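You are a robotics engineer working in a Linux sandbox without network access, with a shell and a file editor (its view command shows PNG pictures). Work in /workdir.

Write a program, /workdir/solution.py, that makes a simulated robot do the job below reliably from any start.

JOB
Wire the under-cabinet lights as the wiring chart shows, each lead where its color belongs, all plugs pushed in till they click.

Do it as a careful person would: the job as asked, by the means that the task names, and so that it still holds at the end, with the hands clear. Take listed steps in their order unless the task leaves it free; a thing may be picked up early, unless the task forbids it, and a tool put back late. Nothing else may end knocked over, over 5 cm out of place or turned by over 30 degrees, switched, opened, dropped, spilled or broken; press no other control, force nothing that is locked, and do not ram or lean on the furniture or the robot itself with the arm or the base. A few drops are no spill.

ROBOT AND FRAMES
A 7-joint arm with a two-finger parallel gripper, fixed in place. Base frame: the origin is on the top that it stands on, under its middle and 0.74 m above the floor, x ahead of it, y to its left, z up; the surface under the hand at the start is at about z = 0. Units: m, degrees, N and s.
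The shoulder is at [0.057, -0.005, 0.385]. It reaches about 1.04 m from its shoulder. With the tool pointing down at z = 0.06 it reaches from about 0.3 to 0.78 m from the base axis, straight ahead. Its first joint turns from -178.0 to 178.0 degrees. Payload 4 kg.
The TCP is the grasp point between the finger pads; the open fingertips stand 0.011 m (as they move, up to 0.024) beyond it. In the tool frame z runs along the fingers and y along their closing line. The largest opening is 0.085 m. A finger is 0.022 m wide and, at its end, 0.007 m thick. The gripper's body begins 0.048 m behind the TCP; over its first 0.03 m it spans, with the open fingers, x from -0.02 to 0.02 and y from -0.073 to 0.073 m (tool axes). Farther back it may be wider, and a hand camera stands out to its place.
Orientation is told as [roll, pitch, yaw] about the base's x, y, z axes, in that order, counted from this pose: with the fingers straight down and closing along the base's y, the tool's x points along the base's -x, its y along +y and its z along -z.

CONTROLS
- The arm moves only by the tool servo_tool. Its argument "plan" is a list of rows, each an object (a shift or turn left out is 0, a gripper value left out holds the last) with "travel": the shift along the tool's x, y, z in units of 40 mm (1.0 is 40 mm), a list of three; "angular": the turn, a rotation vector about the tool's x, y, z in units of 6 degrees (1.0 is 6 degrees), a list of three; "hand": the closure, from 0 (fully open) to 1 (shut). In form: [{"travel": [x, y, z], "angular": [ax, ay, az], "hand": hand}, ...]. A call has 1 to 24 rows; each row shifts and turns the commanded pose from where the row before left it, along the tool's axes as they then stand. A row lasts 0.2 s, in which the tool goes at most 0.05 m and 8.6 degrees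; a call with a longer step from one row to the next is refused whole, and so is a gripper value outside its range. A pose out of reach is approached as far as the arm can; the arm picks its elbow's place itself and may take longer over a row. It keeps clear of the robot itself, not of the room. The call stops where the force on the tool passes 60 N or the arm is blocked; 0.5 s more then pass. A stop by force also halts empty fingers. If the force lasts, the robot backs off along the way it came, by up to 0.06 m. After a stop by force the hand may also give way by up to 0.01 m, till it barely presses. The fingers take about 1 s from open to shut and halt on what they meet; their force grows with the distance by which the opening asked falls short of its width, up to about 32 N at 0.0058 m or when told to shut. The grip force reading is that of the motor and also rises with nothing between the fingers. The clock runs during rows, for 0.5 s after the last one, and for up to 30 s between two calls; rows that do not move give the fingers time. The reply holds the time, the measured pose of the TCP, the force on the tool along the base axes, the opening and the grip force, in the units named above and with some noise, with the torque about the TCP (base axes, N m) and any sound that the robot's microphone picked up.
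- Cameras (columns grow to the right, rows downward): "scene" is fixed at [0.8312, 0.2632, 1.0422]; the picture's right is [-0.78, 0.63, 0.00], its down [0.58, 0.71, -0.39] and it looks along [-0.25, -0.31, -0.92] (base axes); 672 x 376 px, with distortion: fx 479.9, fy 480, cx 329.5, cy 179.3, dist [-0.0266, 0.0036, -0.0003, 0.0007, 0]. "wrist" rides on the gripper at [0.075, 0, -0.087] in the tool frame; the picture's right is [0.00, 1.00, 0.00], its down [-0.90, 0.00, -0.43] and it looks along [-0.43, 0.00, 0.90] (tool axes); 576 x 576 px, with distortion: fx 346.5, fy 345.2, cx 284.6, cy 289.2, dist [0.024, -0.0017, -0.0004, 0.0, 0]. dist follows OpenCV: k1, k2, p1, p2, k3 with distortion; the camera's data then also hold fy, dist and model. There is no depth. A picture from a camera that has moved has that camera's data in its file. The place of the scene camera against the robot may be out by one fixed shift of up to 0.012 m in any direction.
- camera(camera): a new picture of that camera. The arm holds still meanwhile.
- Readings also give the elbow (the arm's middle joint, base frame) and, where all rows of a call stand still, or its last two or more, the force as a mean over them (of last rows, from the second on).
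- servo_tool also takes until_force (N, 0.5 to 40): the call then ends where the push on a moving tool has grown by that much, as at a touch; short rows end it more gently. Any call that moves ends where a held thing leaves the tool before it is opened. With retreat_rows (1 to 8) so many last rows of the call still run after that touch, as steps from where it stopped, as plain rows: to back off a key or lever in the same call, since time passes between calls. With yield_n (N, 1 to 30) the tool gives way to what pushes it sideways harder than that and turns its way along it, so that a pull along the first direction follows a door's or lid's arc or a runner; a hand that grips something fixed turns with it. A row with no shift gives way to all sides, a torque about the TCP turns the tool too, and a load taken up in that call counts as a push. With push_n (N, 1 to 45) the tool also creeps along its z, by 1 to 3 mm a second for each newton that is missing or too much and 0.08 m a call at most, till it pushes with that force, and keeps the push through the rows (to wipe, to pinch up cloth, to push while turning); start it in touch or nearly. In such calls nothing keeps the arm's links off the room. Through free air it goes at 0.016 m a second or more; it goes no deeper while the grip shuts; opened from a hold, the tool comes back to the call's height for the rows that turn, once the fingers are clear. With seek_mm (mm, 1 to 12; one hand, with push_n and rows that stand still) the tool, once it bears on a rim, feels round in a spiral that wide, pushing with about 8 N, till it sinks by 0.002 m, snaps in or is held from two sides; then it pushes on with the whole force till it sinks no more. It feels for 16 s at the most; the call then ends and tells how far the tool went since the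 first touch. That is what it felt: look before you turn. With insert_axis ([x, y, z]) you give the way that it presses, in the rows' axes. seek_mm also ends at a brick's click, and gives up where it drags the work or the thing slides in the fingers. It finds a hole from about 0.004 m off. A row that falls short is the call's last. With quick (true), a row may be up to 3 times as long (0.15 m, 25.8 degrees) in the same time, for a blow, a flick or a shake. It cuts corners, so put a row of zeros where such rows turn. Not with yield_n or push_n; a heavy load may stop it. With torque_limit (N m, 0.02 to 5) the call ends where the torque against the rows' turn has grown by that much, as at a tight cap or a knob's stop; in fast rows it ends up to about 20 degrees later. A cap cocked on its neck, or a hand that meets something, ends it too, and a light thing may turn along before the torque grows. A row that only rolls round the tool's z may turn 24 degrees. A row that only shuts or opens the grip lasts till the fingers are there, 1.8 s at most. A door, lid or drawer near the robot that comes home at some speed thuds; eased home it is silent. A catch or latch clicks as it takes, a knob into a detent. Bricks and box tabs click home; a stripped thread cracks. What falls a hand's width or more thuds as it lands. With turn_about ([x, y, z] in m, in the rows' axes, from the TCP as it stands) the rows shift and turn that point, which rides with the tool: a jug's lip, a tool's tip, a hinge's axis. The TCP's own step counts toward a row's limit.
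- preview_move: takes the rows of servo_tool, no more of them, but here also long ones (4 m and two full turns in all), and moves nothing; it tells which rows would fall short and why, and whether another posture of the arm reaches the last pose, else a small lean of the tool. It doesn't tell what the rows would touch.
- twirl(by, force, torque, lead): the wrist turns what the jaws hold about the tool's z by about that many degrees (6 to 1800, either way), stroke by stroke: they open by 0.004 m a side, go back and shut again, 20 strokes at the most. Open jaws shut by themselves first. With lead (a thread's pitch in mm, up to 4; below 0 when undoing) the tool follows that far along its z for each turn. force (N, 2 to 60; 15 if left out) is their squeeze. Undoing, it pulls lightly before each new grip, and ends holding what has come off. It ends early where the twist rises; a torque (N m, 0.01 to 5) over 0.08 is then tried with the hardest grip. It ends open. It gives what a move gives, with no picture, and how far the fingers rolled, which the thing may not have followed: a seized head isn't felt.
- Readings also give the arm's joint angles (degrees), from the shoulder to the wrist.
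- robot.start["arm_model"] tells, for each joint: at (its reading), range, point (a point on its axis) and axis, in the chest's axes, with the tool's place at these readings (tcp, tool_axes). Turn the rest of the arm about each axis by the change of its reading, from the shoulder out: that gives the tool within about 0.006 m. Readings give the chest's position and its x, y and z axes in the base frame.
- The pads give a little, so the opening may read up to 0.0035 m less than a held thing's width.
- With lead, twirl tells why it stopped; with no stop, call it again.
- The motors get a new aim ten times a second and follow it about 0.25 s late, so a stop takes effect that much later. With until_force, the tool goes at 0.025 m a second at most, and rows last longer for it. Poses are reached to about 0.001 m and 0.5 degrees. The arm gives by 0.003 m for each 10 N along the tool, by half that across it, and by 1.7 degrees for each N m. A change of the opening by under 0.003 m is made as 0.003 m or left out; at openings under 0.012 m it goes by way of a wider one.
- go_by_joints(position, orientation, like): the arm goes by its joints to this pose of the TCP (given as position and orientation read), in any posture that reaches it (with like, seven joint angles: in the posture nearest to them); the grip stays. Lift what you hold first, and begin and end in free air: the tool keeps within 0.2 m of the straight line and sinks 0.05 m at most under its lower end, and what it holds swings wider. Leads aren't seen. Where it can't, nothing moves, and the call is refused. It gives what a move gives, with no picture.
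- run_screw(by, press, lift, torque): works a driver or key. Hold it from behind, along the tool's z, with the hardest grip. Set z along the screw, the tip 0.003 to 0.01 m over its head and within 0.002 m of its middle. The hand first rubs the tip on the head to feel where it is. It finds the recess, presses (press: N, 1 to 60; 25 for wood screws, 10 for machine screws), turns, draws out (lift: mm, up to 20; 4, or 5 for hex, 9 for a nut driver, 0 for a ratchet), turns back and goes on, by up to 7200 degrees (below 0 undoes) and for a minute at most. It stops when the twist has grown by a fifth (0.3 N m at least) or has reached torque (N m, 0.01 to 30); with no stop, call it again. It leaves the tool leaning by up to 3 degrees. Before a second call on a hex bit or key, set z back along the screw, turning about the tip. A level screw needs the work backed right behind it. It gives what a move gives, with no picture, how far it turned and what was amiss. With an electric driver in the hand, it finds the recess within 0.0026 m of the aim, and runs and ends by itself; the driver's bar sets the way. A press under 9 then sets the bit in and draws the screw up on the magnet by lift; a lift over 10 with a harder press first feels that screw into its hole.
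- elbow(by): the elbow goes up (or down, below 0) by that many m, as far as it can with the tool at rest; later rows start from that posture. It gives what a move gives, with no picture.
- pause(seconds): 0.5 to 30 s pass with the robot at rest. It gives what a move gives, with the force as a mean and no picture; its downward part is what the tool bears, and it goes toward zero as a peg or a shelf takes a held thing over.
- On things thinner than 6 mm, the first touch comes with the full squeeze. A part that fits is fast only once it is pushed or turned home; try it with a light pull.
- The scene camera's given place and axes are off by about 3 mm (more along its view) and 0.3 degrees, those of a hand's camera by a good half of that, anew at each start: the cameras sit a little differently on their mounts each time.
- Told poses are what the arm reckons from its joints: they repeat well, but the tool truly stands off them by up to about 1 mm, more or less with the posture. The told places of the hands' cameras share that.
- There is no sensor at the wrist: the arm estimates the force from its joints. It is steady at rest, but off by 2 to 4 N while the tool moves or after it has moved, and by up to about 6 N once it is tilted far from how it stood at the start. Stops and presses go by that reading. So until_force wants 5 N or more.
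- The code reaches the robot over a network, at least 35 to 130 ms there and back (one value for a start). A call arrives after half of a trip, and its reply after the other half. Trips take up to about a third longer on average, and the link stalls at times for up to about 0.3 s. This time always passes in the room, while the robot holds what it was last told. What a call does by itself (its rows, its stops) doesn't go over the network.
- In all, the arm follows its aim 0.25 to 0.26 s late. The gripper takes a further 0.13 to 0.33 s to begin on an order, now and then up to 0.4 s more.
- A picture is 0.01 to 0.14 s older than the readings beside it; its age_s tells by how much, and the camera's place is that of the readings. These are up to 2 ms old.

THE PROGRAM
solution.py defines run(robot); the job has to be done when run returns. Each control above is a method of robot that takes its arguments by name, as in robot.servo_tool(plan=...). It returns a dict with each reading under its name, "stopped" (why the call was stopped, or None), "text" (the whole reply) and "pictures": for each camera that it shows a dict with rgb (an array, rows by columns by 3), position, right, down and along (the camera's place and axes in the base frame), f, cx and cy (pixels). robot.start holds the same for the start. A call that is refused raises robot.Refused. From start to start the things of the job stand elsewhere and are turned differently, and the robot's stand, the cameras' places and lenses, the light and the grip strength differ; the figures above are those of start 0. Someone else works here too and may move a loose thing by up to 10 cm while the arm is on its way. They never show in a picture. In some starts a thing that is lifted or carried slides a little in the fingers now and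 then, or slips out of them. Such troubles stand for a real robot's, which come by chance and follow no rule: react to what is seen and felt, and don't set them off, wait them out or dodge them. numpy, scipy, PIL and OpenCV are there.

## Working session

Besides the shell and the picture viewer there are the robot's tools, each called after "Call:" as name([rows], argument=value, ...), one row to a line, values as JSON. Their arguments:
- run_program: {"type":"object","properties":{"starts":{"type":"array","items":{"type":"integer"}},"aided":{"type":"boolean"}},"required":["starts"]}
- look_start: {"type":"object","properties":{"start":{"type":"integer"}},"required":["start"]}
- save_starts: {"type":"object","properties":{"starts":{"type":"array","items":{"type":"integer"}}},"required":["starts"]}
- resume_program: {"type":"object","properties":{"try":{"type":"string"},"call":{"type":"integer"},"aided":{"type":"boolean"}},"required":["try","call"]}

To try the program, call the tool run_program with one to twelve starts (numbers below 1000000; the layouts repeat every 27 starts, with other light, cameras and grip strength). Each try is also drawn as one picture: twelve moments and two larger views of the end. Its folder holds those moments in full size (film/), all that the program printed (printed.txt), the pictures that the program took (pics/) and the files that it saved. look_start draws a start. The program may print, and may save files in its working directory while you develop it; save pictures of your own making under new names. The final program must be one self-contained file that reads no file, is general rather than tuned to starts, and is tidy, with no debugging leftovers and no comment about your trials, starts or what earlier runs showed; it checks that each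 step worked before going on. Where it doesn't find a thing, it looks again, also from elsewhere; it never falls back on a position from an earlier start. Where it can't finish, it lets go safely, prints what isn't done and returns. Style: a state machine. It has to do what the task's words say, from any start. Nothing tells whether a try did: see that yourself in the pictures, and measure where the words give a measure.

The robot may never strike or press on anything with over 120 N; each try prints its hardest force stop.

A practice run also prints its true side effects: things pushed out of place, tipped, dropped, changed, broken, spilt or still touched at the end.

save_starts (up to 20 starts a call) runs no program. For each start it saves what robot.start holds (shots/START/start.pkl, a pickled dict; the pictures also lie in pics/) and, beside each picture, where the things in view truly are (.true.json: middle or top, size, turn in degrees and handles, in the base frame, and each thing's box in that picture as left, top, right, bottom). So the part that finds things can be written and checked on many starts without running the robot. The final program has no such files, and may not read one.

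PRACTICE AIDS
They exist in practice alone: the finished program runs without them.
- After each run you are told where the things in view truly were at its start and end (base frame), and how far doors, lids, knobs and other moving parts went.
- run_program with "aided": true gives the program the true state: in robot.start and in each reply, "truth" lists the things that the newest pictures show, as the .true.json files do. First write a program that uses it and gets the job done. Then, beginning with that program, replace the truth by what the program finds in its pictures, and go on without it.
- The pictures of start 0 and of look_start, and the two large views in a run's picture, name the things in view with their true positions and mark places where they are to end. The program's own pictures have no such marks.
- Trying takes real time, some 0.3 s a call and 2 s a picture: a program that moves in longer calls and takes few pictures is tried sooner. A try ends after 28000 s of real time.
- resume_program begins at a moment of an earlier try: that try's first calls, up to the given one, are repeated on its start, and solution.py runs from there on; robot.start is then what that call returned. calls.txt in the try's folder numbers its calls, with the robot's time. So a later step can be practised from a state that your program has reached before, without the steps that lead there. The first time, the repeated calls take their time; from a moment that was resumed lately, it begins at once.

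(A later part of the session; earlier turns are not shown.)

```bash
cd /workdir && ls && wc -l src/* && cat build.sh && cat src/a_head.py src/b_view.py
```

```text
build.sh
data
pics
runs
shots
solution.py
src
start0
tmp
  110 src/a_head.py
   47 src/b_view.py
  159 src/c_board.py
  386 src/d_leads.py
  214 src/e_arm.py
  187 src/f_plan.py
  450 src/g_job.py
 1553 total
#!/bin/bash
cd /workdir
cat src/[a-g]_*.py > solution.py
if [ "$1" != final ]; then cat tmp/dev.py $1 >> solution.py; fi
python -c "import ast;ast.parse(open('/workdir/solution.py').read())"
"""Wires the under-cabinet lights as the chart shows.

Black: driver OUT to dimmer IN.  Blue: sensor OUT to dimmer SENSOR.
Red: dimmer OUT to splitter IN.  Yellow: splitter 1, 2, 3 to puck 1, 2, 3.

The board frame has its origin on the table under the socket of puck 1, u along
the row of sockets toward puck 3, n out of the sockets and z up.  Lengths are in
metres and angles in degrees unless a name says otherwise.
"""
import functools
import itertools
from collections import Counter, defaultdict
from dataclasses import dataclass

import cv2
import numpy as np
from scipy import ndimage
from scipy.optimize import least_squares
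from scipy.spatial.transform import Rotation

# The kit: each socket's place along the board, and the chart's connections.
SOCKETS = {
    "driver OUT": -0.295, "sensor OUT": -0.225, "dimmer IN": -0.160,
    "dimmer SENSOR": -0.120, "dimmer OUT": -0.080, "puck 1": 0.0,
    "splitter IN": 0.080, "splitter 1": 0.120, "splitter 2": 0.160,
    "splitter 3": 0.200, "puck 2": 0.280, "puck 3": 0.380,
}
CHART = (
    ("black", "driver OUT", "dimmer IN"),
    ("blue", "sensor OUT", "dimmer SENSOR"),
    ("red", "dimmer OUT", "splitter IN"),
    ("yellow", "puck 1", "splitter 1"),
    ("yellow", "splitter 2", "puck 2"),
    ("yellow", "splitter 3", "puck 3"),
)
SOCKET_Z = 0.032
# Tops of the units: u from, u to, n from, n to, height, lightness, warmth.
UNIT_TOPS = (
    (-0.380, -0.270, -0.060, 0.0, 0.057, -1.0, 0.0),
    (-0.245, -0.205, -0.048, 0.0, 0.051, -0.3, -0.5),
    (-0.180, -0.060, -0.065, 0.0, 0.054, -0.2, 0.0),
    (-0.020, 0.020, -0.070, -0.028, 0.046, 0.4, 0.03),
    (0.060, 0.220, -0.045, 0.0, 0.054, 0.4, 0.03),
    (0.260, 0.300, -0.070, -0.028, 0.046, 0.4, 0.03),
    (0.360, 0.400, -0.070, -0.028, 0.046, 0.4, 0.03),
)
BOARD_U, BOARD_N, BOARD_Z = (-0.400, 0.440), (-0.100, 0.005), 0.018
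# What the hand must keep off: u from, u to, n from, n to, z from, z to.
SOLIDS = np.array([(*BOARD_U, *BOARD_N, -1.0, BOARD_Z)]
                  + [(*top[:4], 0.0, top[4]) for top in UNIT_TOPS]
                  + [(u - 0.013, u + 0.013, -0.028, 0.0, 0.0, 0.046)
                     for name, u in SOCKETS.items() if "puck" in name])
WORK_U, WORK_N = (-0.62, 0.56), (-0.03, 0.44)       # where leads are looked for

SEARCH_BEARINGS = (-50, 0, 50)                      # where the hand looks for the board
SURVEY = ((-0.20, 0.14), (0.19, 0.14))              # u, n under the camera
WIDE_SURVEY = ((-0.36, 0.14), (-0.15, 0.28), (0.0, 0.12), (0.15, 0.28), (0.33, 0.14))
CHECK_VIEWS = (-0.24, -0.08, 0.12, 0.32)
# Views of the holes: u, yaw against the board, slant, distance.
HOLE_VIEWS = ((-0.17, 25, 40, 0.20), (-0.12, -25, 30, 0.20), (0.06, 0, 45, 0.19),
              (0.16, 30, 35, 0.20), (0.29, -25, 40, 0.22))

# The leads.  Their colours are multiples of the table's own colour.
TINTS = {"yellow": (1.30, 1.23, 0.47), "red": (1.01, 0.41, 0.46), "blue": (0.34, 0.61, 1.29)}
TINT_RANGES = {"yellow": (0.25, 0.85), "red": (0.15, 0.75), "blue": (0.30, 0.70)}
BODY_LENGTH, BODY_WIDTH = 0.026, 0.013
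BOOT_LENGTH = 0.010
PIN_LENGTHS = {"black": 0.010, "blue": 0.014, "red": 0.010, "yellow": 0.010}
CABLE_LENGTH, CABLE_WIDTH = 0.297, 0.0042
HANGING_Z = 0.405                     # of the TCP when a held lead hangs clear of everything

# The hand, in its own axes.
FULL_OPENING = 0.085
CAMERA_SEAT = np.array([0.075, 0.0, -0.087])
CAMERA_TILT = 25.5
CLEAR_ROWS = 318                      # the hand camera's rows that the fingers never cover
FINGER_REACH = 0.0238                 # from the TCP to the tips of nearly shut fingers
# A finger's outline: distance from its tip, half its width, its thickness.
FINGER_PROFILE = np.array([(0.0, 0.011, 0.007), (0.008, 0.011, 0.011), (0.033, 0.011, 0.012),
                           (0.040, 0.020, 0.018), (0.044, 0.015, 0.030), (0.051, 0.015, 0.033),
                           (0.089, 0.020, 0.063)])
PINCH_OPENING, RELEASE_OPENING = 0.016, 0.024
WRIST_REACH = (0.27, 0.705)           # from the shoulder to the wrist, clear of the elbow's ends
LOW_Z, FREE_Z = 0.09, 0.16             # heights of the TCP for short ways and for long ones
STILL = {"travel": [0.0, 0.0, 0.0]}
UP = np.array([0.0, 0.0, 1.0])
DOWNWARD = np.diag([-1.0, 1.0, -1.0])


def unit(v):
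    return v / np.linalg.norm(v, axis=-1, keepdims=True)


def wrap(angle):
    return (angle + 180.0) % 360.0 - 180.0


def heading(v):
    return float(np.degrees(np.arctan2(v[1], v[0])))


def direction(yaw, rise=0.0):
    a, b = np.radians(yaw), np.radians(rise)
    return np.array([np.cos(a) * np.cos(b), np.sin(a) * np.cos(b), np.sin(b)])


def turn(axis, angle):
    return Rotation.from_euler(axis, angle, degrees=True).as_matrix()


# ---------------------------------------------------------------- pictures

class View:
    """A picture with its camera.  `mount` corrects the camera's seat: shift, turn."""

    def __init__(self, picture, mount=np.zeros(6)):
        self.picture = picture
        self.rgb = picture["rgb"]
        told = np.array([picture["right"], picture["down"], picture["along"]], float)
        self.origin = np.asarray(picture["position"], float) + mount[:3] @ told
        self.axes = Rotation.from_rotvec(mount[3:]).as_matrix() @ told
        self.focal = np.array([picture["f"], picture.get("fy", picture["f"])])
        self.middle = np.array([picture["cx"], picture["cy"]])
        self.dist = np.array(picture.get("dist", np.zeros(5)), float)

    def project(self, points):
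        """Pixels of points; those that cannot be in the picture land far outside."""
        c = (np.asarray(points) - self.origin) @ self.axes.T
        depth = np.maximum(c[..., 2], 1e-3)
        x, y = c[..., 0] / depth, c[..., 1] / depth
        k1, k2, p1, p2 = self.dist[:4]
        r2 = x * x + y * y
        gain = 1 + r2 * (k1 + k2 * r2)
        flat = np.stack([x * gain + 2 * p1 * x * y + p2 * (r2 + 2 * x * x),
                         y * gain + p1 * (r2 + 2 * y * y) + 2 * p2 * x * y], -1)
        return np.where((r2 < 3)[..., None], flat * self.focal + self.middle, -1e3)

    def rays(self, pixels):
        matrix = np.array([[self.focal[0], 0, self.middle[0]],
                           [0, self.focal[1], self.middle[1]], [0, 0, 1]])
        flat = cv2.undistortPoints(np.asarray(pixels, float).reshape(-1, 1, 2), matrix, self.dist)
        return unit(np.c_[flat[:, 0], np.ones(len(flat))] @ self.axes)

    def on_level(self, pixels, z):
        rays = self.rays(pixels)
        return self.origin + rays * ((z - self.origin[2]) / np.minimum(rays[:, 2], -1e-3))[:, None]

    def sample(self, image, points, outside=0.0):
        """Values of `image` where the points appear."""
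        pixels = self.project(points).astype(np.float32)
        flat = pixels.reshape(-1, 2)
        padded = np.resize(flat, (-(-len(flat) // 1024), 1024, 2))
        values = cv2.remap(image, padded, None, cv2.INTER_LINEAR, borderValue=(outside,) * 4)
        values = values.reshape((-1,) + image.shape[2:])[:len(flat)]
        return values.reshape(pixels.shape[:-1] + image.shape[2:])
```

```bash
cd /workdir && cat src/g_job.py
```

```text
# ---------------------------------------------------------------- the job

def count_near(places, plug):
    return sum(np.linalg.norm(place - plug.centre) < 0.02 for place in places)


class Wiring:
    """The state machine.  Each state is a method that returns the next one.

    A lead is taken by one plug, lifted until it hangs free and laid down on top of
    the others as that plug goes to its socket.  Its second plug then closes the loop.
    """

    MOST_SEARCHES = 3                     # for the board
    MOST_TRIES = 16                       # for one lead
    MOST_MISHAPS = 25                     # blocked or refused moves, in all

    def __init__(self, robot):
        self.robot = robot
        self.arm = Arm(robot)
        self.board, self.mount = None, np.zeros(6)
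        self.searches = 0                 # for the board
        self.survey, self.wide = None, False
        self.seated = {}                  # socket: the plug that clicked into it
        self.tries = Counter()            # by line of the chart
        self.mishaps = self.snags = 0
        self.failures = defaultdict(list)  # by colour: places where taking a plug has failed
        self.cramped = []                 # places of plugs that the fingers found no room at
        self.link = None                  # the line of the chart being worked on
        self.laid = None                  # the socket whose lead lies on top of the others
        self.spot = None                  # where that lead's loose plug was put
        self.on_top = False               # whether the chosen lead was only just put down
        self.pushed_again = set()         # sockets
        self.end = self.socket = self.grasp = self.hold = self.home = None
        self.clicks = 0                   # heard before the present plug was pushed

    def run(self):
        state = self.find_board
        while state:
            try:
                state = state()
            except (Blocked, self.robot.Refused):
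                self.mishaps += 1
                if state == self.finish:
                    break
                state = self.recover if self.mishaps <= self.MOST_MISHAPS else self.finish
        for colour, first, second in self.due():
            print(f"Not done: the {colour} lead from {first} to {second}.")

    # -------- helpers

    def due(self):
        return [link for link in CHART if not set(link[1:]) <= set(self.seated)]

    def look(self, pose, opening=None):
        self.arm.travel(pose, opening)
        return Look(self.arm.picture(), self.mount, self.board)

    def look_down(self, u, n, distance, off_axis):
        target = self.board.to_base([u, n, 0.0])
        return self.look(self.arm.viewpoint(target, distance, self.board.inward_yaw, 0.0, off_axis))

    def from_near_end(self, places):
        """Places along the board, beginning on the hand's side."""
        return places if self.board.to_local(self.arm.aim[0])[0] < 0 else places[::-1]

    def holds_plug(self):
        return 0.0105 < self.arm.opening < 0.0155

    def let_go(self, opening=RELEASE_OPENING):
        self.arm.grip(opening)
        self.hold = None
        self.arm.shift(-0.04 * self.arm.aim[1][:, 2])

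    def grip_plug(self, plug, grasp):
        """Comes down round a plug and grips it.  Tells whether the fingers hold it."""
        arm, (position, axes) = self.arm, grasp.pose
        arm.travel((position - 0.05 * axes[:, 2], axes), grasp.opening)
        arm.shift(0.032 * axes[:, 2])
        arm.feel(0.018 * axes[:, 2], 8.0)
        if Hold.of(plug, arm.pose).depth > -0.001:
            arm.grip(0.0)
            if self.holds_plug():
                self.hold = Hold.of(plug, arm.pose)
                return True
        self.let_go(grasp.opening)
        return False

    def before_socket(self, distance):
        """The tool's pose that has the held plug `distance` short of home."""
        (position, axes), _ = seating_pose(self.arm, self.board, self.socket, self.hold)
        return position + distance * self.board.out, axes

    def back_out(self, position):
        """Draws the tool straight away from the board until it is as far out as `position`."""
        distance = (position - self.arm.aim[0]) @ self.board.out
        if distance > 0.002:
            self.arm.shift(distance * self.board.out, step=0.005)

    def push(self, home, force):
        """Pushes the held plug toward `home` from just before its socket."""
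        arm, out, pin = self.arm, self.board.out, PIN_LENGTHS[self.link[0]]
        ready = home[0] + (pin + 0.005) * out
        self.back_out(ready)
        arm.move((ready, home[1]), step=0.004)
        if not self.holds_plug():
            raise Blocked("the plug has left the fingers")
        arm.feel(-(pin + 0.005 + force / 1000.0) * out, force)

    def clicked(self):
        return self.arm.heard.count("snap") > self.clicks

    def pin_entered(self):
        return (self.arm.pose[0] - self.home[0]) @ self.board.out < PIN_LENGTHS[self.link[0]] - 0.003

    # -------- finding the board

    def find_board(self):
        """Looks for the board with the scene camera; failing that, with the hand's from all round."""
        arm, self.searches = self.arm, self.searches + 1
        if self.searches > self.MOST_SEARCHES:
            return self.finish
        views = [View(self.robot.start["pictures"]["scene"])] if self.searches == 1 else []
        for bearing in SEARCH_BEARINGS if self.searches > 1 else ():
            bearing += 15.0 * (self.searches - 2)
            arm.swing(0.38 * direction(bearing) + 0.58 * UP, attitude(bearing + 180.0, -20.0))
            views.append(View(arm.picture()))
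        options = [search_board(views)]
        if self.searches > 1:
            options.append(search_board([View(arm.picture("scene"))]))
        self.board, score = max(options, key=lambda option: option[1])
        return self.confirm_board if score > 0.7 else self.find_board

    def confirm_board(self):
        """Looks at the board from above until two findings agree."""
        for _ in range(3):
            former = self.board
            looks = [self.look_down(u, 0.11, 0.46, 20.0) for u in self.from_near_end((-0.19, 0.19))]
            self.board, score = search_board(looks)
            if score < 0.75:
                break
            if np.hypot(self.board.x - former.x, self.board.y - former.y) < 0.04 and former.out @ self.board.out > 0.995:
                return self.calibrate
        return self.find_board

    def calibrate(self):
        """Measures the board's pose and the camera's seat on the sockets' holes."""
        arm, board, pictures = self.arm, self.board, []
        for u, swing, slant, distance in self.from_near_end(HOLE_VIEWS):
            target = board.to_base([u, 0.0, SOCKET_Z])
            pictures.append(self.look(arm.viewpoint(target, distance, board.inward_yaw + swing, slant, 8.0)).picture)
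        for reach in (0.008, 0.014, 0.020):
            fitted, mount, _ = fit_sockets(pictures, board, np.zeros(6), reach)
            fitted, mount, agreeing = fit_sockets(pictures, fitted, mount, 0.003)
            if len(agreeing) >= 14 and len(set(agreeing)) >= 8:
                self.board, self.mount = fitted, mount
                return self.take_survey
        return self.find_board

    # -------- choosing a plug

    def take_survey(self):
        if "pop" in self.arm.heard or not self.due():
            return self.check
        places = WIDE_SURVEY if self.wide else SURVEY
        looks = [self.look_down(u, n, 0.45, 15.0) for u, n in self.from_near_end(places)]
        if self.spot is not None and self.board.to_local(self.spot)[1] > 0.27 and not self.wide:
            looks.append(self.look_down(self.board.to_local(self.spot)[0], 0.24, 0.42, 15.0))
        self.survey = Survey(looks, self.board, self.seated)
        return self.choose

    def choose(self):
        """Goes on with a lead that is half plugged in, else begins the next."""
        live = [link for link in self.due() if self.tries[link] < self.MOST_TRIES]
        begun = [link for link in live if set(link[1:]) & set(self.seated)]
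        if not live:
            return self.check
        if begun:
            self.link = max(begun, key=lambda link: self.laid in link)
            return self.choose_second_end
        ends = [end for colour in {link[0] for link in live} for end in self.loose_ends(colour) if not end.anchor]
        if not ends:
            self.wide = not self.wide
            return self.take_survey if self.wide else self.check
        again = [end for end in ends if self.on_top and self.spot is not None and self.link in live and end.plug.colour == self.link[0]
                 and np.linalg.norm(end.plug.centre - self.spot) < 0.025 and self.failures_at(end.plug) == 0]
        self.on_top, self.wide = bool(again), False
        if again:
            self.end = again[0]
        else:
            self.link, self.end = min(((link, end) for link in live for end in ends if end.plug.colour == link[0]),
                                      key=lambda pair: self.first_end_cost(*pair))
        self.tries[self.link] += 1
        plug = self.end.plug
        stuck = self.arm.strain(plug.centre) > 0.17 or count_near(self.cramped, plug) or self.failures_at(plug) % 3 == 2
        return self.tow if stuck else self.inspect

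    def loose_ends(self, colour):
        anchors = [s for link in self.due() if link[0] == colour for s in link[1:] if s in self.seated]
        return self.survey.ends(colour, anchors, self.spot)

    def failures_at(self, plug):
        return count_near(self.failures[plug.colour], plug)

    def first_end_cost(self, link, end):
        """Leads near the board go first, before loops cover them, and by an end that is easy to take."""
        arm, board, plug = self.arm, self.board, end.plug
        grasp = plan_grasp(arm, board, [self.survey.nearest(plug.centre)], plug, link[1:])
        effort = min(0.3 * grasp.cost, 1.0) if grasp else 1.2
        return (25.0 * board.to_local(end.course)[:, 1].mean() + effort + 0.6 * (not end.sure)
                + 0.5 * (1.0 - plug.score) + 0.6 * count_near(self.cramped, plug) + 1.2 * self.failures_at(plug)
                + 0.01 * CHART.index(link) + 0.1 * self.tries[link])

    def choose_second_end(self):
        """Finds the loose plug of the lead just laid.  A lead in any doubt is laid afresh."""
        anchor, self.socket = self.link[1:] if self.link[1] in self.seated else self.link[:0:-1]
        end = next((end for end in self.loose_ends(self.link[0]) if end.anchor == anchor and end.sure), None)
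        if end is None and anchor == self.laid and not self.wide:
            self.wide = True
            return self.take_survey
        self.tries[self.link] += 1
        self.end, self.wide = end, False
        if end is None or anchor != self.laid or self.failures_at(end.plug) > 1:
            return self.unplug
        sweep = loop_sweep(anchor, self.socket, end.bend)
        awkward = abs(start_winding(self.arm, self.board, self.socket, end.plug.centre, sweep)) > 178.0
        return self.unplug if awkward or self.arm.strain(end.plug.centre) > 0.17 else self.inspect

    def inspect(self):
        """Measures the chosen plug from close by and plans the grasp."""
        arm, board, end = self.arm, self.board, self.end
        side = end.plug.axes[:, 1] * np.sign(end.plug.axes[:, 1] @ board.out)
        above = arm.viewpoint(end.plug.centre, 0.19, end.plug.yaw, 15.0, 10.5)
        aside = arm.within_reach(above[0] + 0.085 * side, above[1], end.plug.centre)
        self.failures[end.plug.colour].append(end.plug.centre)
        looks = [self.look(aside, RELEASE_OPENING), self.look(above)]
        plug = locate_plug(looks, board, end.plug)
        if plug is None or count_near([seated.centre for seated in self.seated.values()], plug):
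            return self.take_survey
        end.plug = plug
        self.grasp = plan_grasp(arm, board, looks, plug, [self.socket] if end.anchor else self.link[1:])
        if self.grasp:
            return self.take
        if end.anchor:
            return self.unplug
        self.cramped.append(self.failures[plug.colour].pop())
        return self.take_survey

    # -------- plugging in

    def take(self):
        if not self.grip_plug(self.end.plug, self.grasp):
            return self.take_survey
        return self.carry if self.end.anchor or self.on_top else self.lift

    def lift(self):
        """Draws the whole lead straight up, out from under whatever lies across it."""
        arm, board = self.arm, self.board
        position, axes = arm.aim
        top = position + UP * (HANGING_Z - position[2]) + board.out * max(0.0, 0.06 - board.to_local(position)[1])
        try:
            arm.move((top, axes), step=0.018, until_force=min(9.0 + 4.0 * self.snags, 21.0))
        except Blocked:
            if not self.holds_plug():
                raise
            self.snags += 1
            return self.put_down
        return self.lay

    def lay(self):
        """Lays the hanging lead down in a line while its plug goes before a socket."""
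        arm, board = self.arm, self.board
        self.socket, slant, self.spot = plan_lay(arm, self.survey, self.end, self.link[1:])
        position, axes = self.before_socket(0.03)
        hover = board.to_base([SOCKETS[self.socket], 0.005, HANGING_Z]) + 0.335 * turn("z", 1.4 * slant) @ board.out
        arm.move((hover, axes), winding=arm.winding_at(position, axes), step=0.018)
        arm.move((position + 0.015 * board.out + 0.025 * UP, axes), (position, axes), step=0.018)
        return self.insert

    def carry(self):
        """Brings a lead's second plug round before its socket."""
        arm, board = self.arm, self.board
        position, axes = self.before_socket(0.03)
        start, start_axes = arm.aim
        lifted = start + 0.05 * UP + 0.02 * unit((self.end.course[20] - start) * [1, 1, 0])
        lifted += board.out * max(0.0, 0.05 - board.to_local(lifted)[1])
        near = position + 0.015 * board.out + 0.03 * UP
        self.spot, self.on_top = None, False
        arm.move((lifted, start_axes), (0.25 * lifted + 0.75 * near, axes), (near, axes), (position, axes),
                 winding=arm.winding_at(position, axes), step=0.02)
        return self.insert

    def insert(self):
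        """Pushes the plug straight in until it clicks."""
        self.home, self.clicks = self.before_socket(0.0), self.arm.heard.count("snap")
        self.push(self.home, 25.0)
        return self.release if self.clicked() else self.level if self.pin_entered() else self.seek

    def seek(self):
        """Feels round for a hole that the pin has missed."""
        arm = self.arm
        self.push(self.home, 6.0)
        if not self.clicked():
            arm.servo([STILL] * 2, push_n=25.0, seek_mm=6.0, insert_axis=(-self.board.out @ arm.aim[1]).tolist())
            arm.aim = arm.pose
        return self.release if self.clicked() else self.level if self.pin_entered() else self.withdraw

    def level(self):
        """A pin that wedges in its hole sits askew in the fingers: tries it tipped up and down."""
        board, (position, axes) = self.board, self.home
        wedged = self.arm.pose[0]
        position = wedged - board.out * ((wedged - position) @ board.out)
        pivot = board.socket(self.socket) - PIN_LENGTHS[self.link[0]] / 2 * board.out
        for pitch in (4.0, -4.0, 8.0, -8.0):
            tip = Rotation.from_rotvec(np.radians(pitch) * board.along).as_matrix()
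            self.push((pivot + tip @ (position - pivot), tip @ axes), 30.0)
            if self.clicked():
                return self.release
        return self.withdraw

    def release(self):
        colour = self.link[0]
        self.seated[self.socket] = home_plug(self.board, self.socket, colour)
        self.laid, self.failures[colour] = self.socket, []
        self.let_go()
        return self.take_survey

    def withdraw(self):
        self.back_out(self.home[0] + 0.027 * self.board.out)
        self.on_top = not set(self.link[1:]) & set(self.seated)
        return self.put_down

    # -------- putting things right

    def put_down(self):
        """Lays the held plug on a free spot, to take it afresh."""
        arm, board = self.arm, self.board
        arm.shift(0.02 * board.out, step=0.01)
        position, axes = arm.aim
        end = End(self.hold.plug(self.link[0], arm.aim), self.end.course)
        shift = plan_shift(arm, self.survey, end)
        arm.move((np.r_[(position + shift)[:2], 0.055], axes), step=0.015)
        arm.feel(UP * (board.z + 0.003 - lowest(arm.aim, RELEASE_OPENING)), 6.0)
        self.spot = self.hold.plug(self.link[0], arm.pose).centre
        self.let_go()
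        return self.take_survey

    def grip_in_socket(self, socket, plug):
        holds = [Hold(np.array([0.0, 0.0, FINGER_REACH - 0.005]), lean) for lean in (0.0, 7.0, 14.0, 21.0)]
        (position, axes), _ = min((seating_pose(self.arm, self.board, socket, hold) for hold in holds),
                                  key=lambda option: option[1])
        position = position + plug.centre - home_plug(self.board, socket, plug.colour).centre
        return self.grip_plug(plug, Grasp((position, axes), RELEASE_OPENING, 0.0))

    def unplug(self):
        """Pulls out the one plug of a lead that is in, to lay the lead afresh."""
        arm, socket = self.arm, next(socket for socket in self.link[1:] if socket in self.seated)
        plug = self.seated[socket]
        if not self.grip_in_socket(socket, plug):
            return self.check
        heard = arm.heard
        del self.seated[socket]
        arm.shift(0.035 * self.board.out, step=0.004)
        course = self.end.course[::-1] if self.end else self.survey.trace(plug).open_ended()[1]
        arm.heard, self.end, self.laid = heard, End(plug, course), None
        return self.lift

    def tow(self):
        """Pulls a plug by its cable to where it lies free and within easy reach."""
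        arm, end = self.arm, self.end
        self.failures[end.plug.colour].append(end.plug.centre)
        self.cramped = [place for place in self.cramped if not count_near([place], end.plug)]
        grasp = self.grasp = plan_cable_grasp(arm, self.survey, end)
        if grasp is None:
            return self.take_survey
        position, axes = grasp.pose
        pivot = position + FINGER_REACH * axes[:, 2]
        shift = plan_shift(arm, self.survey, end, pivot)
        arm.travel((position + 0.02 * UP, axes), grasp.opening)
        arm.feel(-0.024 * UP, 6.0)
        if lowest(arm.pose, grasp.opening) - self.board.z < 0.009:
            if grasp.opening:
                self.pull_cable(pivot, shift)
            else:
                arm.shift(-0.002 * UP)
                arm.shift(shift * min(1.0, 0.06 / np.linalg.norm(shift)), step=0.006)
        arm.shift(0.05 * UP)
        return self.take_survey

    def pull_cable(self, pivot, shift):
        arm = self.arm
        arm.shift(0.0007 * UP)
        arm.grip(0.0)
        if 0.0015 < arm.opening < 0.0055:
            position, axes = arm.aim
            goal, goal_axes = arm.within_reach(position + shift, attitude(swing_and_twist(axes)[1]), pivot + shift)
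            goal = goal + UP * (self.board.z + 0.005 - lowest((goal, goal_axes), PINCH_OPENING))
            arm.move((position + 0.004 * UP, axes), (position + 0.3 * shift + 0.012 * UP, axes),
                     (goal + 0.008 * UP, goal_axes), (goal, goal_axes), step=0.012, until_force=7.0)
        arm.grip(RELEASE_OPENING)

    def recover(self):
        """After a blocked move or a lost plug: lets go, lifts the hand and looks afresh."""
        arm = self.arm
        arm.aim = arm.pose
        if self.hold and self.holds_plug() and self.mishaps % 2:
            return self.put_down
        arm.grip(RELEASE_OPENING)
        self.hold, self.spot, self.on_top = None, None, False
        if arm.aim[0][2] < 0.15:
            arm.shift(0.08 * UP)
        return self.take_survey if self.survey else self.find_board

    # -------- ending

    def check(self):
        """Looks at every plug in its socket; one that has come out is due again."""
        arm, board = self.arm, self.board
        arm.heard, was_due = "", self.due()
        looks = [self.look_down(u, 0.03, 0.26, 12.0) for u in self.from_near_end(CHECK_VIEWS)]
        gaps = {socket: protrusion(min(looks, key=lambda look: np.linalg.norm(plug.centre - look.origin)), plug)
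                for socket, plug in self.seated.items()}
        self.report = list(gaps.values())
        self.seated = {socket: plug for socket, plug in self.seated.items() if gaps[socket] is not None}
        for socket, plug in self.seated.items():
            if gaps[socket] > 0.0025 and socket not in self.pushed_again:
                self.pushed_again.add(socket)
                if self.grip_in_socket(socket, Plug(plug.colour, plug.centre + gaps[socket] * board.out, plug.axis)):
                    arm.feel(-(gaps[socket] + 0.015) * board.out, 25.0)
                    self.let_go()
                self.laid = None
                return self.check
        if self.due() != was_due:
            self.laid = None
        live = any(self.tries[link] < self.MOST_TRIES for link in self.due())
        if live:
            self.tries[self.due()[0]] += 1
        return self.take_survey if live else self.finish

    def finish(self):
        arm = self.arm
        arm.aim = arm.pose
        arm.grip(RELEASE_OPENING)
        if arm.aim[0][2] < 0.25:
            arm.shift(UP * (0.25 - arm.aim[0][2]))


def run(robot):
    Wiring(robot).run()
```

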